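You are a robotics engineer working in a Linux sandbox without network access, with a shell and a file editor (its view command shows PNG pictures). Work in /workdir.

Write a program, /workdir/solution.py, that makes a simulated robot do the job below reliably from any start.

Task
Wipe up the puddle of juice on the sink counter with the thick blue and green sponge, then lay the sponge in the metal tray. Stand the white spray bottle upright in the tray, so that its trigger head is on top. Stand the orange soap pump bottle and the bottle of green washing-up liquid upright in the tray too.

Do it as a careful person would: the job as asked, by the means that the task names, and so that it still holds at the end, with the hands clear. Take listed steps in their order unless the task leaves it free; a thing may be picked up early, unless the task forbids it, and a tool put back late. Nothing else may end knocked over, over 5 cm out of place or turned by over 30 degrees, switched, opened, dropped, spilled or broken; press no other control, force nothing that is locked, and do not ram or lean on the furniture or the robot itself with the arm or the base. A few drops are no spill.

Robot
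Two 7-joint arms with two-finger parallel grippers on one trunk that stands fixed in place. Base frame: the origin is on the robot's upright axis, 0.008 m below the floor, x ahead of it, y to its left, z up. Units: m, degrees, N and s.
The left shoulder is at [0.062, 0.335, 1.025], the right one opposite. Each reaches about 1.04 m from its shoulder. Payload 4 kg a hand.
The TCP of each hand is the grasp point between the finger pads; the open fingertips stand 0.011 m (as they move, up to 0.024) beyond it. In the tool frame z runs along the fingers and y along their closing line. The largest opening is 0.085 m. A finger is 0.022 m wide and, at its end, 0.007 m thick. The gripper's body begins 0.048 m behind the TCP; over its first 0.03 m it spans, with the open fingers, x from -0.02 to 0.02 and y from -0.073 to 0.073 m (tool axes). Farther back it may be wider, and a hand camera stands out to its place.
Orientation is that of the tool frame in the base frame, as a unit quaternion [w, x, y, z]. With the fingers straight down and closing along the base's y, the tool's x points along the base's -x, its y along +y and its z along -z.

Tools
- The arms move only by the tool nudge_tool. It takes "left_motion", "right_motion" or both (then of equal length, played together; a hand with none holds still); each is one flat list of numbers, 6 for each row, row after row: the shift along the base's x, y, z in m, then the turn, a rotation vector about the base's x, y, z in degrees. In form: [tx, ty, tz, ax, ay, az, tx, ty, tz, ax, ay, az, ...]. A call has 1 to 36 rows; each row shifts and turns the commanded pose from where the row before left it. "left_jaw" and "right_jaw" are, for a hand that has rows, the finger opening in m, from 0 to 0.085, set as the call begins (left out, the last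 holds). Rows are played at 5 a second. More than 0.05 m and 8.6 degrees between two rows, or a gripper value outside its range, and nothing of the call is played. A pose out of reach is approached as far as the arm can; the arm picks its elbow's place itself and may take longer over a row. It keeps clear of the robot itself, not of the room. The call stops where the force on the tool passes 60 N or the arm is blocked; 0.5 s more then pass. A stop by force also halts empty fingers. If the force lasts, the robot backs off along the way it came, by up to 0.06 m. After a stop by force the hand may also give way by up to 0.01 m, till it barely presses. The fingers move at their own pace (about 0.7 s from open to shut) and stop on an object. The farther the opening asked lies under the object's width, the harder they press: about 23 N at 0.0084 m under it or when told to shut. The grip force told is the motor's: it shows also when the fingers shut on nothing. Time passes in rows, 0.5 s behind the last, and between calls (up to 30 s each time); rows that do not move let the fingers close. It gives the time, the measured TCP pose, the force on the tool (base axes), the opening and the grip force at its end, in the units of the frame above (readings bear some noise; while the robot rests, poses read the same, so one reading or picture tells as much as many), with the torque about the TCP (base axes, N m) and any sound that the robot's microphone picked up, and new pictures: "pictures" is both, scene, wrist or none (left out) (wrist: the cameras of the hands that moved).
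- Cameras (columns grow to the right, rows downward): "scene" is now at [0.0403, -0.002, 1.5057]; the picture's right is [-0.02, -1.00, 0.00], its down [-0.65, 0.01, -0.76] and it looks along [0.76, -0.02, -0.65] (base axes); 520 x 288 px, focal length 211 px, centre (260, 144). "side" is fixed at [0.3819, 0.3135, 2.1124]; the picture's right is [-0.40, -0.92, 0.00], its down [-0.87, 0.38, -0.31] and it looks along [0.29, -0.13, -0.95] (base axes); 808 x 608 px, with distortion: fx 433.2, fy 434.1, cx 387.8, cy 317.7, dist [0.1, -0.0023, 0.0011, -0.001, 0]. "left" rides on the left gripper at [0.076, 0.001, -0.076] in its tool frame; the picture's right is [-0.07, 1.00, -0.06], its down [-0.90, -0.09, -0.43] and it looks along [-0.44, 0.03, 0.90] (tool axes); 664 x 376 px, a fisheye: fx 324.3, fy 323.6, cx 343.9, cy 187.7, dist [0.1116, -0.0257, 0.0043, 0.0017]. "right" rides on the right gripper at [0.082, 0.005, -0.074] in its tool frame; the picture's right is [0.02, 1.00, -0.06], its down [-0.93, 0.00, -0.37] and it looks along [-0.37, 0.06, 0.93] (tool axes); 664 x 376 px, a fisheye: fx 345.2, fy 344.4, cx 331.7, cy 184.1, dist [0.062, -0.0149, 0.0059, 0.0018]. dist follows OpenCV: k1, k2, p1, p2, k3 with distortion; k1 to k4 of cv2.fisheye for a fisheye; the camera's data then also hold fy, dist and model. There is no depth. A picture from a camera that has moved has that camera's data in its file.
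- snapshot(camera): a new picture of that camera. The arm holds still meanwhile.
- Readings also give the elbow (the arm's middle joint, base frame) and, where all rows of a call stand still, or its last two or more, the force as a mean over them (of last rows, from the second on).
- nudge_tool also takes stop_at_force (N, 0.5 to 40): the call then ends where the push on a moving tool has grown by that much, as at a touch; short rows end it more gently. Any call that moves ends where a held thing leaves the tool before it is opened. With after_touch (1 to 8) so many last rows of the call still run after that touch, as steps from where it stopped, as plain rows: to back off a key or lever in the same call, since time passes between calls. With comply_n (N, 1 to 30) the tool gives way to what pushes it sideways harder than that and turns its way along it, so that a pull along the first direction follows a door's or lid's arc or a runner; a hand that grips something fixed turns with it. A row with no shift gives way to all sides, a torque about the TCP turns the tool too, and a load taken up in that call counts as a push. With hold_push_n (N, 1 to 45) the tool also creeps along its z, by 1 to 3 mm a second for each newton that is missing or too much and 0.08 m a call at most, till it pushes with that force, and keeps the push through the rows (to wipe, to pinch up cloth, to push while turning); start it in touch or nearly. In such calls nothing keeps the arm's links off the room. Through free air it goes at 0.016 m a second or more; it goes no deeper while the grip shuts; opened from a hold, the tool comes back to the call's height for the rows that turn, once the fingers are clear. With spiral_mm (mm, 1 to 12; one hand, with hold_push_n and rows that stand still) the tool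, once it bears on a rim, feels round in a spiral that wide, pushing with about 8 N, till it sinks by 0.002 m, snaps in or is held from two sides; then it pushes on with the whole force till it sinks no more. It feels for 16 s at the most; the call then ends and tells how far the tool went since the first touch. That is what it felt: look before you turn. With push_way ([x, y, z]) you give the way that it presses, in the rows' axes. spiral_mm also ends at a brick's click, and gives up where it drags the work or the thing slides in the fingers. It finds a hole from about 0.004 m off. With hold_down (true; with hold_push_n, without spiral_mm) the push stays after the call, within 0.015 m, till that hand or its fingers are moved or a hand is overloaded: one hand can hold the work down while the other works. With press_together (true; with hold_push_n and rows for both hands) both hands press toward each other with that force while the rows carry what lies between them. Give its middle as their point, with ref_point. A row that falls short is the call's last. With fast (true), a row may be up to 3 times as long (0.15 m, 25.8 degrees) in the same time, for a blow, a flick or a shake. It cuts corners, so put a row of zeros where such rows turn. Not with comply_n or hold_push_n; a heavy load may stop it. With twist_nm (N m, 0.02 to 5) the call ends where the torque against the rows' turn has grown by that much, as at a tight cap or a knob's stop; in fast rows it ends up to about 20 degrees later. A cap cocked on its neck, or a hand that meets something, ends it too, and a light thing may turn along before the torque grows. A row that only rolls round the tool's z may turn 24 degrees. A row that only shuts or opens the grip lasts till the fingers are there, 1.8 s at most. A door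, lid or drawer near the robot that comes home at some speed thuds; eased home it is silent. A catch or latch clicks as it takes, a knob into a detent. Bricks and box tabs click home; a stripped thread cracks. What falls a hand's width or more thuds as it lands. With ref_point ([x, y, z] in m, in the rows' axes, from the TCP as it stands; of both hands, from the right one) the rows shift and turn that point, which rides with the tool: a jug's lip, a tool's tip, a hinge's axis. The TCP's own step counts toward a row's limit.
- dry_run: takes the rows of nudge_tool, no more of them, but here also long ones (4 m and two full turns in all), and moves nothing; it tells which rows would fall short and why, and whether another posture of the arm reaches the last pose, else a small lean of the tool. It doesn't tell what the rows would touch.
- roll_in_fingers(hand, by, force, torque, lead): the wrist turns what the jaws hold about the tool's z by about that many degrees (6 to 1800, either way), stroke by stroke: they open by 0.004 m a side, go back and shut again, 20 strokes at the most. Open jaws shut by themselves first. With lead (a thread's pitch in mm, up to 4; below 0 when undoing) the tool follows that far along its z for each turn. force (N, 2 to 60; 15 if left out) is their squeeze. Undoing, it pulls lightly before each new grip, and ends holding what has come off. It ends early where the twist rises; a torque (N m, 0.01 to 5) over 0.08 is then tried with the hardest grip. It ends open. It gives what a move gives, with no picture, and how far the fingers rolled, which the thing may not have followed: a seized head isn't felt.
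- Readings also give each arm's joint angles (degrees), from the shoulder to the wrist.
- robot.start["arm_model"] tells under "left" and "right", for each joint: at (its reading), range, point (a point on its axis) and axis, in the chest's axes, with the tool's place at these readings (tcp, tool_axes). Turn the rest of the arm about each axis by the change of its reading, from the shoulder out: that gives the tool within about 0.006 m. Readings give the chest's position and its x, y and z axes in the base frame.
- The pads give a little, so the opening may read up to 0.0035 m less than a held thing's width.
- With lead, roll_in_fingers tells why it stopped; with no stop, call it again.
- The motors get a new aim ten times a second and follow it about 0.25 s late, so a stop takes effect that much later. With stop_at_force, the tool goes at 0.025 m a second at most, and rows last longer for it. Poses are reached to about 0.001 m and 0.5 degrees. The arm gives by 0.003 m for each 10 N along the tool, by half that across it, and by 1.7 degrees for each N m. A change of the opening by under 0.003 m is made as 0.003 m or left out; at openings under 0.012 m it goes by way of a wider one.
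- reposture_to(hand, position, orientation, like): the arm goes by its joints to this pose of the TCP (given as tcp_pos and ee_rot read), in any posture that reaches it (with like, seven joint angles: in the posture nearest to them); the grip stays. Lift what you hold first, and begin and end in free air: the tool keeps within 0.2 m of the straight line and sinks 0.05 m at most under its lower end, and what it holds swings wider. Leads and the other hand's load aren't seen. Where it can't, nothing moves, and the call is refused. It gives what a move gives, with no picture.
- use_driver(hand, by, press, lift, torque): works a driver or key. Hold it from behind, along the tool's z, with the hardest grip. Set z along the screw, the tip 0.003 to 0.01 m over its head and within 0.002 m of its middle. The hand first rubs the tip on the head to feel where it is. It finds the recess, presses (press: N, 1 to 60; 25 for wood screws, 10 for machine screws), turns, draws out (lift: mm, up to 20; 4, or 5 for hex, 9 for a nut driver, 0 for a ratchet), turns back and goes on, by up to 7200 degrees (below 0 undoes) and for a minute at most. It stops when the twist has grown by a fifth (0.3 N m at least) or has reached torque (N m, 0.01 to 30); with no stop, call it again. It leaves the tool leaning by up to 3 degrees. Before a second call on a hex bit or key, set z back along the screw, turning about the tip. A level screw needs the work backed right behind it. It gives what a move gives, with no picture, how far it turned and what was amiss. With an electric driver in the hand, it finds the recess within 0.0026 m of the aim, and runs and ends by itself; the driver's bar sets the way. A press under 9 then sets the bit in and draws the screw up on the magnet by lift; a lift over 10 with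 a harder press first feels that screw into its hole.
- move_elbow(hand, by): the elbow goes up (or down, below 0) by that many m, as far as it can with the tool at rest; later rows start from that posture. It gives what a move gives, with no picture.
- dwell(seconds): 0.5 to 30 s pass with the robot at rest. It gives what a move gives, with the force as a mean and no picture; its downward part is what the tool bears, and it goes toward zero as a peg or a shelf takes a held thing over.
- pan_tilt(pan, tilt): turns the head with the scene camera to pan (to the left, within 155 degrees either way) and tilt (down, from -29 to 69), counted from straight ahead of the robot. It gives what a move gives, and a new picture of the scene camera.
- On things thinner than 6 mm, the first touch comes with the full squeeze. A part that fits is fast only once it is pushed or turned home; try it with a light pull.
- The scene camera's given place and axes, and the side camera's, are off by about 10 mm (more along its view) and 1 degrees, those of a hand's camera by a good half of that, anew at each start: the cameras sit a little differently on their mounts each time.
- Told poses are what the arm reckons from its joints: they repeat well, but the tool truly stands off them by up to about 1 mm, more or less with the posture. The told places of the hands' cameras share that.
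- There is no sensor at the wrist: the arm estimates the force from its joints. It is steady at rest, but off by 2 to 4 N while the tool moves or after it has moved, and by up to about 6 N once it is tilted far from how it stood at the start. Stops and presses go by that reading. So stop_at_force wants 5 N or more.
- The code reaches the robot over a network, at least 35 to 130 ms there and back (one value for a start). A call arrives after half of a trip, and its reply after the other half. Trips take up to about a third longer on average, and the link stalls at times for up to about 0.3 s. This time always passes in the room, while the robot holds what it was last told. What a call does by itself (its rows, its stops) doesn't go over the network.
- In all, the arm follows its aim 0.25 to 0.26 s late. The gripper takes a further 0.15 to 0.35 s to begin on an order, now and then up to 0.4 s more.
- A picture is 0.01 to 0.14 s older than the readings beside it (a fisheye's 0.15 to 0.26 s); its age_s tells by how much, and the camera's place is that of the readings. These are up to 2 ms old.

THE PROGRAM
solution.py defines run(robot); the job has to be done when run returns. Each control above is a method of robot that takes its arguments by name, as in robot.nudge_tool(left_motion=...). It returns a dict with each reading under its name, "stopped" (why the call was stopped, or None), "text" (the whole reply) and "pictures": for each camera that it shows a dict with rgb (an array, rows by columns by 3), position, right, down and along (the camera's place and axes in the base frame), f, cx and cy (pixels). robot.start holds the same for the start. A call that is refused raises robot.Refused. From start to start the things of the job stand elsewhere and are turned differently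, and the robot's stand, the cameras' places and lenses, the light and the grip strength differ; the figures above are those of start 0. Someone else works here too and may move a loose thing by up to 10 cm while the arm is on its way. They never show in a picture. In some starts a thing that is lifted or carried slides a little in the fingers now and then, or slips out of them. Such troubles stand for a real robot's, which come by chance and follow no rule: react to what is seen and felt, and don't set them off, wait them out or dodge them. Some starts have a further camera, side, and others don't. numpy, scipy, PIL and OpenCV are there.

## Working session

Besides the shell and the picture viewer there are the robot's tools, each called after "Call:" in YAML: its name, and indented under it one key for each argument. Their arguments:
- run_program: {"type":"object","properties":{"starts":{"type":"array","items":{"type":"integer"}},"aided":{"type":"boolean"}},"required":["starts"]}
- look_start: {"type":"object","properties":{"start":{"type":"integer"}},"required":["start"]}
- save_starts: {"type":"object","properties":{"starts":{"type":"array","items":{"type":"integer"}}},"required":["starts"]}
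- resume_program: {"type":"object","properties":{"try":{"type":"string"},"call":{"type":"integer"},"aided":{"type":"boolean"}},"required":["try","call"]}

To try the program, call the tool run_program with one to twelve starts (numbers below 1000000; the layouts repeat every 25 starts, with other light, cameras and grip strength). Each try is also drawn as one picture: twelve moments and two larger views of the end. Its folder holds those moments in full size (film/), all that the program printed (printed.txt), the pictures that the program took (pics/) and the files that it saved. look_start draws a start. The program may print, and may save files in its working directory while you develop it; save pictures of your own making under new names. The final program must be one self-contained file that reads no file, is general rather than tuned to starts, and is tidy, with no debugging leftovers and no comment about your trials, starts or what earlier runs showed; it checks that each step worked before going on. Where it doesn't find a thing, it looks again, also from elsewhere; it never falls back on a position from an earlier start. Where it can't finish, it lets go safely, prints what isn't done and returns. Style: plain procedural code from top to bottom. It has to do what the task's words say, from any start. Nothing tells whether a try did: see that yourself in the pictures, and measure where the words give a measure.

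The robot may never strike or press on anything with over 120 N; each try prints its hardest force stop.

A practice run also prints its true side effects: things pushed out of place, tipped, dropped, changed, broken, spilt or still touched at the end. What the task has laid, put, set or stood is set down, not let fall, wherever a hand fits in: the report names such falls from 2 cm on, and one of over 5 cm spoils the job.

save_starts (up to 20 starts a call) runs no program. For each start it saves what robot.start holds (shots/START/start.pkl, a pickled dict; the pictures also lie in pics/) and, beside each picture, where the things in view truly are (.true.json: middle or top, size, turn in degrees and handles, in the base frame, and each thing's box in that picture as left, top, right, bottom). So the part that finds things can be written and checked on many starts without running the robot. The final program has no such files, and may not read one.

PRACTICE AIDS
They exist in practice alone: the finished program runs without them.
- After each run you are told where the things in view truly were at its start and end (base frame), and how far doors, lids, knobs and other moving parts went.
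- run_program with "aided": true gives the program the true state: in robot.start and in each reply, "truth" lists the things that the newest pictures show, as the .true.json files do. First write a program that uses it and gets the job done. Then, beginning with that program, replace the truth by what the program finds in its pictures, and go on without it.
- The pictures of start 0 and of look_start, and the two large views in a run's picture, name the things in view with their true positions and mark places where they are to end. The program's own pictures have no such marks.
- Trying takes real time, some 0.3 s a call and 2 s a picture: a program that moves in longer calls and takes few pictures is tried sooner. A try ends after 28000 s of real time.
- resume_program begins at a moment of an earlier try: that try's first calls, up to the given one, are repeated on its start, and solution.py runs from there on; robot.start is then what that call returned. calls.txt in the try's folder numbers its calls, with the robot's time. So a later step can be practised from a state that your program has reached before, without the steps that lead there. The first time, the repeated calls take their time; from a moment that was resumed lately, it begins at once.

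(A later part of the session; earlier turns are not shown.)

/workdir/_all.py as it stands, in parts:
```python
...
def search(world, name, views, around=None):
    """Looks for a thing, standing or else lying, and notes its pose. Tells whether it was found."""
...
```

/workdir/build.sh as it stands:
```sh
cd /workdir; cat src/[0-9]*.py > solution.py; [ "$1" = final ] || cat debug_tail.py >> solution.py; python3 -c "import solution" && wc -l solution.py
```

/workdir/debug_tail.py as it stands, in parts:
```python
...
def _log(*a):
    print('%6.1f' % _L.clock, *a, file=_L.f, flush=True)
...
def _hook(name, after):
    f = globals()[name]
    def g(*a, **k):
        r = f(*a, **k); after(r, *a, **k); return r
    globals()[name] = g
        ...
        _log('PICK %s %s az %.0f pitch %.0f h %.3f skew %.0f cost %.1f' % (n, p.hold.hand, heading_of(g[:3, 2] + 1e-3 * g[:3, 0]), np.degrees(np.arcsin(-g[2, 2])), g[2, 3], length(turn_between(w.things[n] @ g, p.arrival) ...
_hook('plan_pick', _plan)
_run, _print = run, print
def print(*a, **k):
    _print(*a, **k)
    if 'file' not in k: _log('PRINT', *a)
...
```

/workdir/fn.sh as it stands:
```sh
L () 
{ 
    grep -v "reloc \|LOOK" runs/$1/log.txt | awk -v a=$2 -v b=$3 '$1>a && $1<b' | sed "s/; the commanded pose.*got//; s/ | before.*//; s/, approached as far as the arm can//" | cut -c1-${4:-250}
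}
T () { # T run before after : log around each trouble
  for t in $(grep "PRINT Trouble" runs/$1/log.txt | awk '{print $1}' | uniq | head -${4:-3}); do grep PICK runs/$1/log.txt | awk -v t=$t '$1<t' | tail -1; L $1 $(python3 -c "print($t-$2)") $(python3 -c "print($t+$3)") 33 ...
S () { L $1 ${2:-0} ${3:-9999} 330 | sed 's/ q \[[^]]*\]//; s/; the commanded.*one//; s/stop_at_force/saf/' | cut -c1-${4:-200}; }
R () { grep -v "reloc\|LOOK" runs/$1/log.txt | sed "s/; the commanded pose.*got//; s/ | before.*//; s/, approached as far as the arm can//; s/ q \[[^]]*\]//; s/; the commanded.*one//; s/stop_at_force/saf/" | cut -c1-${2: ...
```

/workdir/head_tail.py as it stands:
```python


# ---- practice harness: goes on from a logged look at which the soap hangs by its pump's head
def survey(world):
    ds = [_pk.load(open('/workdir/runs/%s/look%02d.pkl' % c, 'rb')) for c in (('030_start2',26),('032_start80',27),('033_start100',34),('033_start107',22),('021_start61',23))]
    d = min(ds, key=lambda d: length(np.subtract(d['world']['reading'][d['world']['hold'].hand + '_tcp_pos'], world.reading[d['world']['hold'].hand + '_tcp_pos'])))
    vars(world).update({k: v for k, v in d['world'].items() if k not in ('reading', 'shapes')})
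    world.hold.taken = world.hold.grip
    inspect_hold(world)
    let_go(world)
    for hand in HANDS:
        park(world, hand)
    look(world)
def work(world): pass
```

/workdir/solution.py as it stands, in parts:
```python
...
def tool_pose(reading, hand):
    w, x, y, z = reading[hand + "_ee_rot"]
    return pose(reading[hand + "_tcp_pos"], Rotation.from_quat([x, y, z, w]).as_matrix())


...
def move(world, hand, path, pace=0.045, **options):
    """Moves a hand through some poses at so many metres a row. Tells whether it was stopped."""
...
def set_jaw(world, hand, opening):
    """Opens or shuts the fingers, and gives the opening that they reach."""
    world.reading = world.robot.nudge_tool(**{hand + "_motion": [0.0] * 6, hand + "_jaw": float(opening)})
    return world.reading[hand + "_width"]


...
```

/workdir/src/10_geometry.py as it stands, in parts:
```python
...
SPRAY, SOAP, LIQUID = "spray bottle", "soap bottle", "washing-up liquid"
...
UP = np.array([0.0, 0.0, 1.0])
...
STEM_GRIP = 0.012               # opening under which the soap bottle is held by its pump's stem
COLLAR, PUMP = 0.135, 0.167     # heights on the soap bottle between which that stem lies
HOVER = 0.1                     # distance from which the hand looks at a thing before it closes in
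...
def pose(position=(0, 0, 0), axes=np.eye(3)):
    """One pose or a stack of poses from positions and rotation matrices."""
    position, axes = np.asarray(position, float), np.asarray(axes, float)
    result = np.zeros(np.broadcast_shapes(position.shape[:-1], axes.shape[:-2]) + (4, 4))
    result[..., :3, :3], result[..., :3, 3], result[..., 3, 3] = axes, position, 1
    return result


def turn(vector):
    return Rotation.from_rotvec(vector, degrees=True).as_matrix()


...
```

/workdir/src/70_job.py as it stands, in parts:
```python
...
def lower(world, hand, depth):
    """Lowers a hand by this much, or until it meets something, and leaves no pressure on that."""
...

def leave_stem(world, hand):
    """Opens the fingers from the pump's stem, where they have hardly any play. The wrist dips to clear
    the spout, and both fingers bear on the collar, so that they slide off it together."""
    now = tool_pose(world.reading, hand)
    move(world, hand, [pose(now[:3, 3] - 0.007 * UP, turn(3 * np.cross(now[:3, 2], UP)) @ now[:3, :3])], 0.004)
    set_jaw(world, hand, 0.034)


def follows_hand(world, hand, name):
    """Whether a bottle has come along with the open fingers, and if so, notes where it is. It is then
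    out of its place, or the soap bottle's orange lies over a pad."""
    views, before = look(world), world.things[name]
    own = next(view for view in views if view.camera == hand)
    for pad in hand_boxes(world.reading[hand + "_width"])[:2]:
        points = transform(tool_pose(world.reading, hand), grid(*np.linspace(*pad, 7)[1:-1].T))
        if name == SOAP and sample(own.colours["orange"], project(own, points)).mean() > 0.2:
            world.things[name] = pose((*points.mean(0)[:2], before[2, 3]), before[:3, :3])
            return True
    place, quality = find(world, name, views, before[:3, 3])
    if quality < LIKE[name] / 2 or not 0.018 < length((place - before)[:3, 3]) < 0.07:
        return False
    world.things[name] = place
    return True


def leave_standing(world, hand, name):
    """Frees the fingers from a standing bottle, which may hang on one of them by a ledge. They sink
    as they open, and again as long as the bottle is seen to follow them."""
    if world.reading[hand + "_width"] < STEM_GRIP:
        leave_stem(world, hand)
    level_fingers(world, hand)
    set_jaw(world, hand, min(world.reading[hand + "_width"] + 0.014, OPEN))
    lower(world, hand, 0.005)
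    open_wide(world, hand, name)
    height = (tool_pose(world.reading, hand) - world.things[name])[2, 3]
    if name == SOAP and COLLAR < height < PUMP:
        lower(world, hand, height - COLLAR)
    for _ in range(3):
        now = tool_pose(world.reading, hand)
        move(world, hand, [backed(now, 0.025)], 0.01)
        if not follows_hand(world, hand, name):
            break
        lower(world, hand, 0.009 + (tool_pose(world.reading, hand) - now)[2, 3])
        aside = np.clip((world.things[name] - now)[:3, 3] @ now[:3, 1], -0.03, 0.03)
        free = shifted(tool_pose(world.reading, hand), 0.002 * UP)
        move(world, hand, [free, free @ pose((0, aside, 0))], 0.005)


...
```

```bash
cd /workdir && cat src/55_plan.py; grep LAB runs/060_start2/log.txt | grep v2 | cut -c1-150
```

```text
# ---------------------------------------------------------------- planning to move a thing

def grasps(point, headings, pitches, width, opening, cost, skews=((0, 0, 0),), short=0.008):
    """Ways to pinch a thing at a point of its own frame. With a skew the hand comes turned by
    that much, and the thing turns into line as the fingers close."""
    result = []
    for heading, pitch, roll in grid(headings, pitches, (0, 180)):
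        axes = tool_axes(heading, pitch) @ turn_about_z(roll)
        result += [SimpleNamespace(arrival=backed(pose(point, turn(skew) @ axes), short),
                                   grip=backed(pose(point, axes), short), width=width, opening=opening,
                                   cost=cost + 0.6 * (roll > 0)) for skew in skews if pitch < 90 or roll == 0]
    return result


def lying_grasps(name, height, width, cost=0):
    """Ways to pinch a lying bottle at this height. A hand that leans aside opens less, to stay off the counter."""
    result = []
    for lean in (-40, -30, -15, 0, 15, 30, 40):
        opening = min(width + 0.042 - 0.0008 * abs(lean), OPEN)
        boxes = hand_boxes(opening)
        for grasp in grasps((0, 0, height), (lean - 90, lean + 90), (-50, -35, -15, 12, 25, 40, 55, 68), width,
                            opening, cost + abs(lean) / 15, short=0.008 + 0.0002 * abs(lean)):
            points = transform(np.linalg.inv(grasp.grip), BULK[name])[:, None]
            if not ((points > boxes[:, 0] - 0.002) & (points < boxes[:, 1] + 0.002)).all(2).any():
                result.append(grasp)
    return result


# The fingers stay clear of the trigger and the pump; headings count from the nozzle or the spout.
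GRASPS = {
    SPONGE: [grasp for lean in (0, 8, 16, 24, 32) for grasp in grasps(
        (0, 0, 0.024), (0, 180), (60, 70, 80, 90), 0.048, OPEN, lean / 25, {(lean, 0, 0), (-lean, 0, 0)})],
    SPRAY: (grasps((0, 0, 0.252), [0], range(10, 91, 10), 0.024, 0.07, 0)
            + grasps((0, 0, 0.252), [180], range(50, 91, 10), 0.024, 0.07, 0)
            + grasps((0.01, 0, 0.254), [180], range(10, 41, 10), 0.024, 0.07, 0.2)
            + grasps((0, 0, 0.197), range(-30, 31, 15), [8], 0.029, 0.075, 0.1)
            + grasps((0, 0, 0.196), (-45, 45), [8], 0.029, 0.075, 0.3)
            + grasps((0, 0, 0.185), (-105, -90, -75, -60, 60, 75, 90, 105), [10], 0.036, 0.07, 0.8)),
    SOAP: (grasps((0, 0, 0.13), np.arange(0, 360, 15) - 127, [12], 0.026, 0.075, 0.2)
           + grasps((0, 0, 0.13), np.arange(-105, 106, 15) - 127, [20], 0.026, 0.075, 0)
           + grasps((0, 0, 0.13), np.arange(-75, 76, 15) - 127, [32], 0.026, 0.075, 0)
           + grasps((0, 0, 0.13), np.arange(-30, 31, 15) - 127, (45, 60), 0.026, 0.075, 0.2)),
    LIQUID: grasps((0, 0, 0.19), range(0, 360, 15), (12, 22, 35, 50, 70), 0.031, 0.075, 0),
}
LYING_GRASPS = {SPRAY: lying_grasps(SPRAY, 0.185, 0.034),
                SOAP: lying_grasps(SOAP, 0.13, 0.026) + lying_grasps(SOAP, 0.04, 0.064, 3),
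                LIQUID: lying_grasps(LIQUID, 0.19, 0.031)}


def level_of(name, poses):
    """The height of a thing's lowest point."""
    return transform(poses, corners(SHAPES[name]))[..., 2].min(-1)


def at_level(name, poses, height):
    return shifted(poses, np.multiply.outer(height - level_of(name, poses), UP))


def upright(place):
    """The pose with the least turn that brings the thing's top up."""
    axis = np.cross(place[:3, 2], UP)
    return pose(place[:3, 3], turn(axis / (length(axis) + 1e-9) * tilt_of(place)) @ place[:3, :3])


def settled(world, name, place):
    """The pose with the least turn in which the thing can rest, standing or lying."""
    rests = [pose(axes=rest[:3, :3]) for rest in resting_poses(world, name, True)]
    rest = min(rests, key=lambda rest: tilt_of(place @ rest.T))
    return upright(place @ rest.T) @ rest


def make_goals(poses, costs, sweep=((0, 0, 0),)):
    """Where a thing may go and at what cost; the sweep is a way that it has to slide from there."""
    return SimpleNamespace(poses=poses, costs=costs, sweep=pose(sweep))


def free_corners(world, name):
    """The corners of the tray that no other thing stands near."""
    taken = [(place - world.things[TRAY])[:3, 3] @ world.things[TRAY][:3, :2] for other, place in world.things.items()
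             if other not in (name, TRAY) and depth_in_tray(world, place[:3, 3]) > 0]
    return [corner for corner in TRAY_CORNERS if not any((spot * corner > 0).all() for spot in taken)]


def tray_goals(world, name, wanted):
    """Upright poses near some corners of the tray."""
    table = grid(np.arange(0, 360, 15), (0.024, 0.045, 0.08, 0.12), (0.024, 0.045), range(len(wanted)))
    spins, insets, corner = turn_about_z(table[:, 0]), table[:, 1:3], np.array(wanted)[np.int32(table[:, 3])]
    footprints = (SHAPES[name][0][1] @ np.swapaxes(spins, 1, 2)).max(1)[:, :2]
    spots = corner * (corners(world.shapes[TRAY]).max(0)[:2] - footprints - insets)
    poses = world.things[TRAY] @ pose(np.c_[spots, np.full(len(spots), TRAY_FLOOR)], spins)
    depth = poses[:, :3, 3] @ world.wallward - world.front
    return make_goals(poses, 6 * insets.sum(1) + (3 * depth if name == SPONGE else 5 * ramp(depth, 0.02, -0.03)))


def rim_distance(world, name, poses):
    """How far the foot of a thing, or all of it if it lies, keeps from the tray's rim, seen from above."""
    points = SHAPES[name][0][1] if tilt_of(poses[0]) < 45 else BULK[name][::5]
    depths = depth_in_tray(world, transform(poses, points))
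    return np.maximum(depths.min(1), -depths.max(1))


def spare_goals(world, name, places, extra_cost):
    """Poses on level ground, shifted and turned from these places, for setting a thing down in between."""
    offsets = np.linspace(-1, 1, 19)
    table, kept = grid(*[0.42 * offsets * abs(offsets) ** 0.5] * 2, [0], np.arange(0, 360, 45)), []
    for place in places:
        poses = pose(at_level(name, place, world.height)[:3, 3] + table[:, :3],
                     turn_about_z(table[:, 3]) @ place[:3, :3])
        middles = transform(poses, [SHAPES[name][0][1].mean(0)])[:, 0]
        poses[:, 2, 3] += TRAY_FLOOR * (depth_in_tray(world, middles) > 0)
        clear = np.minimum(rim_distance(world, name, poses) - 0.004, middles @ world.wallward - world.front - 0.02)
        costs = cramp(np.minimum(clear, ROOM)) + 10 * (clear < 0) + extra_cost(poses)
        best = np.argsort(costs)[:400]
        kept.append((poses[best], costs[best]))
    return make_goals(*map(np.concatenate, zip(*kept)))


def carry_paths(world, hold, tool, goal):
    """Ways for a hand to lift its thing and bring it above a goal; the direct one comes first."""
    end = goal @ hold.grip
    middle, across = blend(tool, end, [0.5])[0], direction(heading_of((end - tool)[:3, 3]) + 90)
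    inward = -0.12 * direction(heading_of(middle[:3, 3] - world.arms[hold.hand].shoulder))
    detours = [([], LIFT), ([], 0.07), ([shifted(tool, inward)], LIFT), ([shifted(end, inward)], LIFT)]
    detours += [([shifted(middle, aside * across)], LIFT) for aside in (-0.16, -0.07, 0.07, 0.16)]
    return [np.r_[[tool], at_level(hold.name, steps([tool, *via, end]) @ np.linalg.inv(hold.grip),
                                   world.height + height) @ hold.grip] for via, height in detours]


def plan_carry(world, hold, joints, tool, goals):
    """The way from this tool pose to the best of the goals, for a thing in the hand. The goals are
    judged in stages, the cheapest first: by the reach, by the room there, and by the way there."""
    arm, points, things = world.arms[hold.hand], obstacles(world, hold.name), obstacles(world, hold.name, rim=False)

    def crowding(tools, opening):
        cost = (hand_cramp(world, hold.hand, tools, opening, points)
                + cramp(gaps(world, BOXES[hold.name], tools @ np.linalg.inv(hold.grip), things)))
        return np.minimum(cost, 2 * HOPELESS)

    def cost_along(tools):
        away = ramp(length((tools - tool)[:, :2, 3]), 0.005, 0.05)
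        return away * (crowding(tools, hold.width) + np.minimum(strain(arm, tools, hold.name), 10) / 2)

    ends = goals.poses[:, None] @ goals.sweep @ hold.grip
    ends = np.concatenate([ends, backed(ends[:, -1:], 0.06)], 1)
    stations = np.concatenate([ends, shifted(ends[:, :1], LIFT * UP)], 1)
    spins = turn_between(tool, ends[:, 0])
    costs = goals.costs + strain(arm, stations, hold.name).max(1) + length(spins) / 300
    best, judged, tried = SimpleNamespace(cost=np.inf), set(), 0
    while costs.min() < min(best.cost, HOPELESS) and len(judged) < 80 and tried < min(2 + best.cost / 4, 8):
        index = np.argmin(costs)
        alike = (length(spins - spins[index]) < 20) & (length((goals.poses - goals.poses[index])[:, :3, 3]) < 0.04)
        if index not in judged:
            judged.add(index)
            extra = crowding(ends[index], hold.width + 0.025).max()
            costs[index] += extra
            costs[alike] += 0.2 * (extra > 10)
            continue
        paths = carry_paths(world, hold, tool, goals.poses[index])
        direct = cost_along(steps(paths[0])).max() < 0.3
        way = best_path(world, hold.hand, joints, paths[:1] if direct else paths, cost_along, points)
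        if way.cost + costs[index] < best.cost and track(arm, way.joints, steps([way.path[-1], *ends[index]])):
            best = SimpleNamespace(cost=way.cost + costs[index], path=way.path, goal=goals.poses[index])
        costs[alike] += 0.3
        costs[index], tried = np.inf, tried + 1
    return best


def plan_pick(world, name, goals, effort=4):
    """The best hand and grasp for bringing a thing to one of the goals, and the way there."""
    place, points, options = world.things[name], obstacles(world, name), []
    choices = LYING_GRASPS[name] if name in BOTTLES and tilt_of(place) > 45 else GRASPS[name]
    arrivals = place @ np.array([grasp.arrival for grasp in choices])
    for hand in HANDS:
        arm = world.arms[hand]
        stations = np.stack([arrivals, backed(arrivals, HOVER), shifted(arrivals, LIFT * UP)], 1)
        for grasp, tools, cost in zip(choices, stations, strain(arm, stations, name).max(1)):
            if np.isfinite(cost):
                cost += (grasp.cost + hand_cramp(world, hand, tools[:2], grasp.opening, points).max()
                         + length(turn_between(forward(arm, ready_joints(arm, tools[1]))[0], tools[0])) / 200)
                least = np.min(goals.costs + strain(arm, goals.poses @ grasp.grip, name))
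                options.append((cost + least, cost, hand, grasp, tools[0]))
    best, found = SimpleNamespace(cost=np.inf), 0
    for _, cost, hand, grasp, arrival in sorted(options, key=lambda option: option[0])[:16]:
        if found >= effort:
            break
        route = plan_route(world, hand, backed(arrival, HOVER), grasp.opening)
        closed_in = route.path is not None and track(world.arms[hand], route.joints, steps([route.path[-1], arrival]))
        if closed_in:
            hold = SimpleNamespace(name=name, hand=hand, grip=grasp.grip, taken=grasp.grip, width=grasp.width)
            onward = plan_carry(world, hold, closed_in[0], arrival, goals)
            found += (onward.cost < HOPELESS) / max(1, onward.cost / 2)
            if cost + route.cost + onward.cost < best.cost:
                best = SimpleNamespace(cost=cost + route.cost + onward.cost, hold=hold, opening=grasp.opening,
                                       route=route.path, arrival=arrival, goal=onward.goal)
    return best


def choose_corner(world, names, later):
    """Which of these things goes into which corner of the tray now, so that the later ones fit too.
    The corner is None if there is no direct way."""
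    choices = []
    for name in names:
        for corner in free_corners(world, name):
            plan = plan_pick(world, name, tray_goals(world, name, [corner]), effort=1)
            if plan.cost < HOPELESS:
                after = SimpleNamespace(**dict(vars(world), things={**world.things, name: plan.goal}))
                rest = [plan_pick(after, other, tray_goals(after, other, free_corners(after, other)), effort=1).cost
                        for other in later if other != name]
                choices.append((plan.cost + np.minimum(rest, HOPELESS).sum() + 6 * names.index(name), name, corner))
    return min(choices)[1:] if choices else (names[0], None)
 213.5 LAB v2 first w 0.0237 z 0.153 pitch 13 err [-1.0, -3.0] -> sank 2 off 2 tilt 0 yaw -121  ok
 290.1 LAB v2 first w 0.0239 z 0.153 pitch 17 err [1.0, -2.0] -> sank 23 off 1 tilt 0 yaw -121  ok
 307.7 LAB v2 first w 0.0237 z 0.154 pitch 17 err [-0.0, -2.0] -> sank 23 off 1 tilt 0 yaw -122  ok
 353.4 LAB v2 first w 0.0237 z 0.155 pitch 17 err [2.0, -2.0] -> sank 25 off -2 tilt 0 yaw -120  ok
 370.3 LAB v2 first w 0.0239 z 0.153 pitch 23 err [0.0, 3.0] -> sank 23 off -2 tilt 0 yaw -121  ok
 386.9 LAB v2 first w 0.0252 z 0.152 pitch 31 err [0.0, -1.0] -> sank 22 off 2 tilt 0 yaw -120  ok
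 412.4 LAB v2 again w 0.0244 z 0.164 pitch 24 err [-1.0, -2.0] -> sank 7 off -25 tilt 0 yaw -154  ok
 440.1 LAB v2 again w 0.0075 z 0.152 pitch -8 err [-2.0, -2.0] -> sank 4 off 20 tilt 7 yaw -154  ok
 459.1 LAB v2 first w 0.0255 z 0.151 pitch 22 err [-1.0, -2.0] -> sank 22 off 1 tilt 0 yaw -146  ok
 572.4 LAB v2 first w 0.0237 z 0.156 pitch 17 err [2.0, -2.0] -> sank 25 off -3 tilt 0 yaw -136  ok
 613.3 LAB v2 first w 0.0231 z 0.156 pitch 22 err [-2.0, -0.0] -> sank 26 off 3 tilt 0 yaw -150  ok
 630.5 LAB v2 first w 0.0231 z 0.158 pitch 32 err [-0.0, 2.0] -> sank 27 off -1 tilt 0 yaw -141  ok
 737.1 LAB v2 first w 0.0231 z 0.154 pitch 22 err [-3.0, 2.0] -> sank 24 off 1 tilt 0 yaw -121  ok
 753.5 LAB v2 first w 0.0255 z 0.152 pitch 23 err [-1.0, 2.0] -> sank 22 off -3 tilt 0 yaw -126  ok
 780.2 LAB v2 again w 0.0244 z 0.156 pitch 18 err [-1.0, 2.0] -> sank -0 off -19 tilt 0 yaw -129  ok
 919.4 LAB v2 first w 0.0255 z 0.136 pitch -1 err [1.0, -1.0] -> sank 6 off 1 tilt 0 yaw -120  ok
 937.0 LAB v2 first w 0.0237 z 0.152 pitch 13 err [2.0, 0.0] -> sank 22 off -3 tilt 0 yaw -121  ok
 953.9 LAB v2 first w 0.0255 z 0.151 pitch 28 err [1.0, -3.0] -> sank 21 off -0 tilt 0 yaw -121  ok
1012.5 LAB v2 first w 0.0255 z 0.150 pitch 31 err [-0.0, -1.0] -> sank 20 off 2 tilt 0 yaw -121  ok
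1064.0 LAB v2 again w 0.0252 z 0.165 pitch 34 err [-0.0, -0.0] -> sank 5 off -21 tilt 0 yaw -151  ok
1082.2 LAB v2 first w 0.0244 z 0.153 pitch 19 err [-3.0, -3.0] -> sank 23 off 5 tilt 0 yaw -143  ok
```

```bash
cd /workdir && python3 - <<'E'
import glob,re
out=[]
for f in sorted(glob.glob('runs/03[0-5]_*/log.txt')):
    cur=None
    for l in open(f):
        if 'PICK' in l: cur=l.split('PICK ')[1][:4]
        m=re.search(r"_jaw': 0.0\}.* w ([\d.]+) ",l)
        if m and cur=='soap': out.append(float(m.group(1)))
print(len(out), sorted(out))
E
grep -h "INHAND soap" runs/03[0-3]_*/log.txt | grep -o "slid [-0-9]*" | sort | uniq -c | sort -k3 -n
```

```text
39 [0.0252, 0.0252, 0.0252, 0.0255, 0.0255, 0.0255, 0.0255, 0.0255, 0.0255, 0.0255, 0.0255, 0.0255, 0.0256, 0.0256, 0.0256, 0.0256, 0.0256, 0.0256, 0.0256, 0.0256, 0.0256, 0.0257, 0.0257, 0.0257, 0.0258, 0.0258, 0.0259, 0.026, 0.026, 0.026, 0.0261, 0.0264, 0.0264, 0.0264, 0.0264, 0.0268, 0.028, 0.0284, 0.0644]
      1 slid -5
      1 slid -4
     10 slid -1
     23 slid -0
     27 slid 0
     34 slid 1
     32 slid 2
     23 slid 3
     20 slid 4
      1 slid 5
      1 slid 8
      8 slid 9
      2 slid 10
      1 slid 18
      1 slid 19
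      1 slid 26
      1 slid 34
      1 slid 41
      1 slid 44
```

```bash
cd /workdir && python3 - <<'E'
p='src/70_job.py'; s=open(p).read()
a=s.index('def leave_stem('); b=s.index('def follows_hand(')
s=s[:a]+'''def above_collar(world, hand):
    """How far a hand at the standing soap bottle is above that bottle's collar."""
    return (tool_pose(world.reading, hand) - world.things[SOAP])[2, 3] - COLLAR


def leave_pump(world, hand):
    """Takes the fingers out from under the pump's head, where a single pad would wedge. Both bear on the
    collar, so that they slide off it together, and sink beside it. At the stem the wrist dips to clear the spout."""
    now = tool_pose(world.reading, hand)
    dip, opening = (3, 0.034) if world.reading[hand + "_width"] < STEM_GRIP else (0, 0.028)
    move(world, hand, [pose(now[:3, 3] - 0.007 * UP, turn(dip * np.cross(now[:3, 2], UP)) @ now[:3, :3])], 0.004)
    set_jaw(world, hand, opening)
    lower(world, hand, above_collar(world, hand))


'''+s[b:]
s=s.replace('''    if world.reading[hand + "_width"] < STEM_GRIP:
        leave_stem(world, hand)
''','''    if name == SOAP and 0.006 < above_collar(world, hand) < PUMP - COLLAR:
        leave_pump(world, hand)
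''')
s=s.replace('''    height = (tool_pose(world.reading, hand) - world.things[name])[2, 3]
    if name == SOAP and COLLAR < height < PUMP:
        lower(world, hand, height - COLLAR)
''','')
open(p,'w').write(s)
p='src/10_geometry.py'; s=open(p).read()
s=s.replace("COLLAR, PUMP = 0.135, 0.167 ","COLLAR, PUMP = 0.137, 0.167 ")
open(p,'w').write(s)
E
grep -n "def leave_standing" -A22 src/70_job.py; bash build.sh && cat head_tail.py >> solution.py; for r in 030_start2 032_start80 033_start100 033_start107 021_start61; do echo $r; grep -n "INHAND soap" runs/$r/log.txt | cut -c1-140 | head -8; done; ls runs | tail -30
```

```text
159:def leave_standing(world, hand, name):
160-    """Frees the fingers from a standing bottle, which may hang on one of them by a ledge. They sink
161-    as they open, and again as long as the bottle is seen to follow them."""
162-    if name == SOAP and 0.006 < above_collar(world, hand) < PUMP - COLLAR:
163-        leave_pump(world, hand)
164-    level_fingers(world, hand)
165-    set_jaw(world, hand, min(world.reading[hand + "_width"] + 0.014, OPEN))
166-    lower(world, hand, 0.005)
167-    open_wide(world, hand, name)
168-    for _ in range(3):
169-        now = tool_pose(world.reading, hand)
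170-        move(world, hand, [backed(now, 0.025)], 0.01)
171-        if not follows_hand(world, hand, name):
172-            break
173-        lower(world, hand, 0.009 + (tool_pose(world.reading, hand) - now)[2, 3])
174-        aside = np.clip((world.things[name] - now)[:3, 3] @ now[:3, 1], -0.03, 0.03)
175-        free = shifted(tool_pose(world.reading, hand), 0.002 * UP)
176-        move(world, hand, [free, free @ pose((0, aside, 0))], 0.005)
177-
178-
179-def release(world, hand):
180-    """Opens the fingers and draws them away."""
181-    name, world.hold = world.hold and world.hold.name, None
1702 solution.py
030_start2
216: 185.8   INHAND soap b at [0.922, -0.187, 1.013] yaw -91 tilt 2 ERR [7, 0, -5] dyaw 30 truetilt 5 slid 26 | before  at [0.924, -0.186, 1
223: 185.8   INHAND soap b at [0.922, -0.187, 1.012] yaw -82 tilt 2 ERR [7, 0, -6] dyaw 39 truetilt 5 slid 0 | before  at [0.922, -0.187, 1.
231: 189.9   INHAND soap b at [0.92, -0.188, 0.99] yaw -83 tilt 1 ERR [7, 0, -5] dyaw 38 truetilt 3 slid 1 | before  at [0.92, -0.188, 0.99]
273: 236.4   INHAND soap b at [0.913, -0.186, 1.038] yaw -117 tilt 0 ERR [4, 2, -3] dyaw 5 truetilt 0 slid 2 | before  at [0.911, -0.187, 1.
280: 239.4   INHAND soap b at [0.863, -0.105, 1.039] yaw -114 tilt 0 ERR [3, 3, -3] dyaw 4 truetilt 0 slid 2 | before  at [0.863, -0.105, 1.
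287: 241.2   INHAND soap b at [0.85, -0.083, 1.039] yaw -114 tilt 0 ERR [3, 2, -3] dyaw 3 truetilt 0 slid 2 | before  at [0.85, -0.083, 1.03
294: 245.0   INHAND soap b at [0.782, 0.025, 1.04] yaw -106 tilt 1 ERR [2, 2, -2] dyaw 4 truetilt 1 slid 2 | before  at [0.783, 0.025, 1.04]
302: 249.8   INHAND soap b at [0.784, 0.027, 0.995] yaw -108 tilt 0 ERR [3, 2, -3] dyaw 4 truetilt 0 slid 2 | before  at [0.783, 0.027, 0.99
032_start80
229: 209.4   INHAND soap b at [0.987, 0.096, 1.009] yaw 180 tilt 0 ERR [-2, -3, 6] dyaw 9 truetilt 2 slid 19 | before  at [0.987, 0.095, 1.0
236: 209.4   INHAND soap b at [0.987, 0.096, 1.009] yaw 179 tilt 0 ERR [-2, -3, 6] dyaw 8 truetilt 2 slid 0 | before  at [0.987, 0.096, 1.00
245: 216.7   INHAND soap b at [0.988, 0.097, 0.988] yaw 178 tilt 1 ERR [-1, -1, 6] dyaw 7 truetilt 3 slid 0 | before  at [0.987, 0.096, 0.98
288: 263.1   INHAND soap b at [0.992, 0.101, 1.029] yaw 174 tilt 0 ERR [1, 0, 1] dyaw 3 truetilt 0 slid 0 | before  at [0.992, 0.101, 1.029]
296: 270.4   INHAND soap b at [0.924, 0.031, 1.028] yaw 157 tilt 0 ERR [2, -1, -1] dyaw 4 truetilt 1 slid 0 | before  at [0.923, 0.032, 1.02
303: 273.8   INHAND soap b at [0.837, -0.053, 1.028] yaw 133 tilt 1 ERR [2, 0, 0] dyaw 3 truetilt 1 slid 0 | before  at [0.837, -0.054, 1.02
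310: 276.4   INHAND soap b at [0.854, -0.047, 1.029] yaw 149 tilt 0 ERR [1, 0, 0] dyaw 3 truetilt 2 slid 0 | before  at [0.854, -0.046, 1.02
318: 281.6   INHAND soap b at [0.856, -0.045, 0.986] yaw 149 tilt 1 ERR [2, 1, 0] dyaw 4 truetilt 1 slid 0 | before  at [0.855, -0.046, 0.98
033_start100
230: 228.7   INHAND soap b at [0.951, 0.116, 1.005] yaw 79 tilt 5 ERR [2, 3, -3] dyaw -1 truetilt 7 slid 34 | before  at [0.944, 0.122, 1.03
237: 228.7   INHAND soap b at [0.951, 0.116, 1.004] yaw 80 tilt 5 ERR [2, 3, -4] dyaw -0 truetilt 7 slid 1 | before  at [0.951, 0.116, 1.005
245: 233.3   INHAND soap b at [0.94, 0.112, 0.993] yaw 80 tilt 1 ERR [2, 4, -4] dyaw -0 truetilt 1 slid 1 | before  at [0.94, 0.111, 0.993] 
288: 293.1   INHAND soap b at [0.942, 0.112, 0.999] yaw 83 tilt 0 ERR [1, 2, 0] dyaw -4 truetilt 1 slid 41 | before  at [0.941, 0.108, 1.039
295: 293.1   INHAND soap b at [0.942, 0.112, 0.999] yaw 83 tilt 0 ERR [1, 2, 0] dyaw -4 truetilt 1 slid 0 | before  at [0.942, 0.112, 0.999]
303: 297.3   INHAND soap b at [0.941, 0.113, 0.996] yaw 84 tilt 0 ERR [1, 3, -1] dyaw -3 truetilt 0 slid 0 | before  at [0.942, 0.112, 0.996
344: 349.9   INHAND soap b at [0.941, 0.113, 1.034] yaw 88 tilt 3 ERR [2, 0, -1] dyaw 1 truetilt 3 slid 4 | before  at [0.942, 0.109, 1.038]
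351: 353.3   INHAND soap b at [0.836, 0.098, 1.044] yaw 91 tilt 2 ERR [1, 1, -1] dyaw 2 truetilt 2 slid 4 | before  at [0.836, 0.097, 1.044]
033_start107
191: 208.6   INHAND soap b at [0.986, -0.147, 0.98] yaw 96 tilt 0 ERR [3, -2, -7] dyaw 3 truetilt 1 slid 44 | before  at [0.985, -0.148, 1.0
198: 208.6   INHAND soap b at [0.986, -0.147, 0.98] yaw 96 tilt 0 ERR [3, -2, -7] dyaw 3 truetilt 1 slid 0 | before  at [0.986, -0.147, 0.98
205: 211.7   INHAND soap b at [0.987, -0.148, 1.027] yaw 98 tilt 0 ERR [4, -3, -5] dyaw 5 truetilt 1 slid 0 | before  at [0.987, -0.147, 1.0
212: 215.3   INHAND soap b at [0.899, -0.125, 1.026] yaw 96 tilt 0 ERR [4, -3, -7] dyaw 3 truetilt 1 slid 0 | before  at [0.898, -0.126, 1.0
220: 220.6   INHAND soap b at [0.905, -0.131, 0.975] yaw 96 tilt 0 ERR [4, -3, -7] dyaw 4 truetilt 1 slid 0 | before  at [0.905, -0.131, 0.9
266: 271.4   INHAND soap b at [0.902, -0.127, 1.023] yaw 92 tilt 0 ERR [2, -1, -1] dyaw 3 truetilt 1 slid 3 | before  at [0.901, -0.127, 1.0
273: 274.1   INHAND soap b at [0.852, -0.087, 1.026] yaw 95 tilt 0 ERR [2, -1, -1] dyaw 3 truetilt 1 slid 3 | before  at [0.852, -0.087, 1.0
280: 277.4   INHAND soap b at [0.781, -0.027, 1.026] yaw 100 tilt 0 ERR [3, -1, -2] dyaw 3 truetilt 1 slid 3 | before  at [0.779, -0.027, 1.
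021_start61
197: 191.2   INHAND soap b at [0.628, -0.813, 0.98] yaw -88 tilt 3 ERR [0, -6, -8] dyaw -4 truetilt 4 slid 52 | before  at [0.64, -0.817, 1.
204: 191.2   INHAND soap b at [0.628, -0.813, 0.98] yaw -88 tilt 3 ERR [0, -6, -7] dyaw -4 truetilt 4 slid 52 | before  at [0.628, -0.813, 0
212: 196.3   INHAND soap b at [0.625, -0.807, 0.976] yaw -86 tilt 0 ERR [-1, -4, -9] dyaw -2 truetilt 1 slid 54 | before  at [0.627, -0.809,
251: 246.8   INHAND soap b at [0.623, -0.8, 0.986] yaw -85 tilt 1 ERR [-3, 1, 1] dyaw -1 truetilt 0 slid 1 | before  at [0.623, -0.8, 0.987]
259: 250.2   INHAND soap b at [0.624, -0.799, 0.987] yaw -86 tilt 0 ERR [-3, 2, 2] dyaw -2 truetilt 1 slid 1 | before  at [0.624, -0.799, 0.
295: 295.4   INHAND soap b at [0.622, -0.801, 1.03] yaw -83 tilt 0 ERR [-4, 0, 0] dyaw 1 truetilt 0 slid 2 | before  at [0.62, -0.799, 1.032
302: 298.7   INHAND soap b at [0.636, -0.698, 1.032] yaw -65 tilt 0 ERR [-2, -2, 0] dyaw 1 truetilt 0 slid 3 | before  at [0.635, -0.697, 1.
310: 303.7   INHAND soap b at [0.647, -0.602, 1.03] yaw -54 tilt 0 ERR [0, -2, -3] dyaw -3 truetilt 0 slid 5 | before  at [0.645, -0.602, 1.
042_start5115
043_start5115
044_start5115
045_start5115
046_start115
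046_start160904
046_start2026
046_start271805
046_start31402
046_start58203
046_start70
046_start71
046_start72
046_start73
046_start74
046_start808056
047_start70
048_start70
049_start58203
050_start2
051_start80
052_start100
053_start107
054_start61
055_start2
056_start2
057_start2
058_start2
059_start2
060_start2
```

```bash
cd /workdir && python3 - <<'E'
p='src/70_job.py'; s=open(p).read()
s=s.replace('''    if name == SOAP and 0.006 < above_collar(world, hand) < PUMP - COLLAR:
''','''    if name == SOAP and (world.reading[hand + "_width"] < STEM_GRIP or 0.006 < above_collar(world, hand) < 0.027):
''')
open(p,'w').write(s)
s=open('debug_tail.py').read()
if 'above_collar' not in s:
    s=s.replace("_hook('plan_pick', _plan)","_hook('plan_pick', _plan)\n_hook('above_collar', lambda r, *a: _log('  above collar %.0f' % (1000 * r)))\n_hook('follows_hand', lambda r, *a: _log('  follows', r))")
    open('debug_tail.py','w').write(s)
E
bash build.sh && cat head_tail.py >> solution.py
```

```text
1704 solution.py
```

Call:
resume_program:
  try: "030_start2"
  call: 139
  aided: true

```text
start 2: the program ran to its end; ended at 209 s after 27 calls; force stops 0; side effects: none; picture: runs/061_start2/film.png
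truly, at the start (base frame, m): sponge middle [0.577, 0.483, 0.942]; baking tray middle [0.667, 0.1, 0.937], turned 178.0 degrees; spray bottle middle [0.508, -0.326, 1.06], turned -62.0 degrees; hand soap bottle middle [0.923, -0.185, 0.994], turned -112.0 degrees; washing-up liquid bottle middle [0.963, 0.101, 1.027], turned -149.0 degrees; spray bottle trigger middle [0.491, -0.293, 1.151], turned to -0.0 degrees (shut 0.0, open 20.0)
truly, at the end (base frame, m): sponge middle [0.564, 0.148, 0.945]; baking tray middle [0.667, 0.1, 0.937], turned 178.0 degrees; spray bottle middle [0.56, 0.026, 1.064], turned -14.0 degrees; hand soap bottle middle [0.909, -0.188, 0.994], turned -121.0 degrees; washing-up liquid bottle middle [0.963, 0.101, 1.027], turned -149.0 degrees
truly, parts that move: spray bottle trigger turns from 0 (shut) to 20 (open) degrees: -0 at the start, -0 to -0 on the way, -0 at the end; hand soap pump slides from 0 (shut) to 12 (open) mm: -0 at the start, -0 to 0.4 on the way, -0 at the end; hanging paper towel turns from 0 (shut) to 50 (open) degrees: -0 at the start, -0 to -0 on the way, -0 at the end
Not done: the soap bottle isn't in the tray as asked; the washing-up liquid isn't in the tray as asked.
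```

```bash
cd /workdir && . fn.sh; R 061_start2 190
```

```text
   0.0   INHAND soap b at [0.922, -0.186, 1.012] yaw -119 tilt 4 ERR [7, 1, -6] dyaw 2 truetilt 5 slid 26
   0.0   INHAND soap b at [0.922, -0.186, 1.012] yaw -119 tilt 4 ERR [7, 1, -6] dyaw 2 truetilt 5 slid 26
 188.0 #7 nudge r 3  [0.909, -0.1958, 1.1022] F [-0.3, 0.3, -2.9] w 0.0229 33.3    T:soap [0.911, -0.189, 1.018] y-121.0 t2
 190.5 #8 nudge r 11 {'saf': 6} [0.9092, -0.1959, 1.0794] F [-2.3, 0.9, 0.1] w 0.0229 33.1 row 9 (right hand): FORCE   T:soap [0.911, -0.19, 0.995] y-121.0 t2
 190.5   INHAND soap b at [0.915, -0.187, 0.989] yaw -119 tilt 2 ERR [4, 3, -6] dyaw 2 truetilt 2 slid 0
 190.5   above collar 18
 192.1 #12 nudge r 3  [0.9085, -0.1953, 1.0791] F [-2.6, 0.1, 5.4] w 0.0229 34.1   
 194.1 #13 nudge r 1 {'right_jaw': 0.028} [0.9082, -0.1951, 1.0789] F [-1.7, 0.1, -0.7] w 0.0276 0.0   
 194.1   above collar 17
 195.2 #14 nudge r 6 {'saf': 8} [0.9088, -0.1946, 1.0776] F [-1.7, 1.6, 1.8] w 0.0276 0.2 row 3 (right hand): FORCE  
 196.4 #15 nudge r 1 {'right_jaw': 0.0416} [0.9087, -0.1957, 1.0773] F [-1.6, 1.4, 1.0] w 0.0416 0.1   
 197.5 #16 nudge r 3 {'saf': 8} [0.9091, -0.1957, 1.0722] F [-1.0, 1.2, 0.1] w 0.0416 0.1   
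 198.9 #17 nudge r 1 {'right_jaw': 0.085} [0.9091, -0.1957, 1.0721] F [-0.9, 1.3, 0.1] w 0.0853 0.1   
 200.2 #18 nudge r 4  [0.8888, -0.2091, 1.0788] F [-0.5, 1.3, -1.4] w 0.0853 0.2   
 200.2   find  soap b at [0.911, -0.188, 0.993] yaw -120 tilt 0 ERR [2, 0, -1] dyaw 1 truetilt 0 q 0.62
 200.2   follows False
 202.2 #22 nudge r 4  [0.8408, -0.2411, 1.0951] F [-1.2, 0.5, -1.2] w 0.0853 0.1   
 205.8 #23 nudge r 13  [0.5514, -0.3986, 1.4279] F [-2.8, 1.0, -0.5] w 0.0853 0.0   
 209.2 #24 repos r 0  [0.3729, -0.5085, 1.445] F [-1.6, 0.6, 0.2] w 0.0853 0.3   
 209.2 PRINT Not done: the soap bottle isn't in the tray as asked; the washing-up liquid isn't in the tray as asked.
 209.2 END real 43 s cpu 2 s
```

Call:
resume_program:
  try: "030_start2"
  call: 139
  aided: true

```text
start 2: the program ran to its end; ended at 210 s after 27 calls; force stops 0; side effects: none; picture: runs/062_start2/film.png
truly, at the start (base frame, m): sponge middle [0.577, 0.483, 0.942]; baking tray middle [0.667, 0.1, 0.937], turned 178.0 degrees; spray bottle middle [0.508, -0.326, 1.06], turned -62.0 degrees; hand soap bottle middle [0.923, -0.185, 0.994], turned -112.0 degrees; washing-up liquid bottle middle [0.963, 0.101, 1.027], turned -149.0 degrees; spray bottle trigger middle [0.491, -0.293, 1.151], turned to -0.0 degrees (shut 0.0, open 20.0)
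truly, at the end (base frame, m): sponge middle [0.564, 0.148, 0.945]; baking tray middle [0.667, 0.1, 0.937], turned 178.0 degrees; spray bottle middle [0.56, 0.026, 1.064], turned -14.0 degrees; hand soap bottle middle [0.909, -0.187, 0.994], turned -121.0 degrees; washing-up liquid bottle middle [0.963, 0.101, 1.027], turned -149.0 degrees
truly, parts that move: spray bottle trigger turns from 0 (shut) to 20 (open) degrees: -0 at the start, -0 to -0 on the way, -0 at the end; hand soap pump slides from 0 (shut) to 12 (open) mm: -0 at the start, -0 to 0.4 on the way, -0 at the end; hanging paper towel turns from 0 (shut) to 50 (open) degrees: -0 at the start, -0 to -0 on the way, -0 at the end
Not done: the soap bottle isn't in the tray as asked; the washing-up liquid isn't in the tray as asked.
```

Call:
resume_program:
  try: "030_start2"
  call: 139
  aided: true

```text
start 2: the program ran to its end; ended at 210 s after 27 calls; force stops 0; side effects: none; picture: runs/063_start2/film.png
truly, at the start (base frame, m): sponge middle [0.577, 0.483, 0.942]; baking tray middle [0.667, 0.1, 0.937], turned 178.0 degrees; spray bottle middle [0.508, -0.326, 1.06], turned -62.0 degrees; hand soap bottle middle [0.923, -0.185, 0.994], turned -112.0 degrees; washing-up liquid bottle middle [0.963, 0.101, 1.027], turned -149.0 degrees; spray bottle trigger middle [0.491, -0.293, 1.151], turned to -0.0 degrees (shut 0.0, open 20.0)
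truly, at the end (base frame, m): sponge middle [0.564, 0.148, 0.945]; baking tray middle [0.667, 0.1, 0.937], turned 178.0 degrees; spray bottle middle [0.56, 0.026, 1.064], turned -14.0 degrees; hand soap bottle middle [0.914, -0.187, 0.994], turned -121.0 degrees; washing-up liquid bottle middle [0.963, 0.101, 1.027], turned -149.0 degrees
truly, parts that move: spray bottle trigger turns from 0 (shut) to 20 (open) degrees: -0 at the start, -0 to -0 on the way, -0 at the end; hand soap pump slides from 0 (shut) to 12 (open) mm: -0 at the start, -0 to 0.7 on the way, -0 at the end; hanging paper towel turns from 0 (shut) to 50 (open) degrees: -0 at the start, -0 to -0 on the way, -0 at the end
Not done: the soap bottle isn't in the tray as asked; the washing-up liquid isn't in the tray as asked.
```

Call:
resume_program:
  try: "032_start80"
  call: 146
  aided: true

```text
start 80: the program ran to its end; ended at 240 s after 28 calls; force stops 0; side effects: none; picture: runs/064_start80/film.png
truly, at the start (base frame, m): sponge middle [0.627, 0.445, 0.929]; baking tray middle [0.691, -0.042, 0.926], turned -152.0 degrees; spray bottle middle [0.73, -0.549, 1.047], turned 166.0 degrees; hand soap bottle middle [0.986, 0.096, 0.981], turned 170.0 degrees; washing-up liquid bottle middle [0.814, 0.367, 1.014], turned -92.0 degrees
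truly, at the end (base frame, m): sponge middle [0.549, -0.039, 0.934]; baking tray middle [0.691, -0.042, 0.926], turned -152.0 degrees; spray bottle middle [0.61, -0.166, 1.052], turned 161.0 degrees; hand soap bottle middle [0.991, 0.1, 0.981], turned 171.0 degrees; washing-up liquid bottle middle [0.814, 0.367, 1.014], turned -92.0 degrees
truly, parts that move: hand soap pump slides from 0 (shut) to 12 (open) mm: -0 at the start, -0 to 1.9 on the way, -0 at the end; spray bottle trigger turns from 0 (shut) to 20 (open) degrees: -0 at the start, -0 to -0 on the way, -0 at the end; hanging paper towel turns from 0 (shut) to 50 (open) degrees: -0 at the start, -0 to -0 on the way, -0 at the end
Not done: the soap bottle isn't in the tray as asked; the washing-up liquid isn't in the tray as asked.
```

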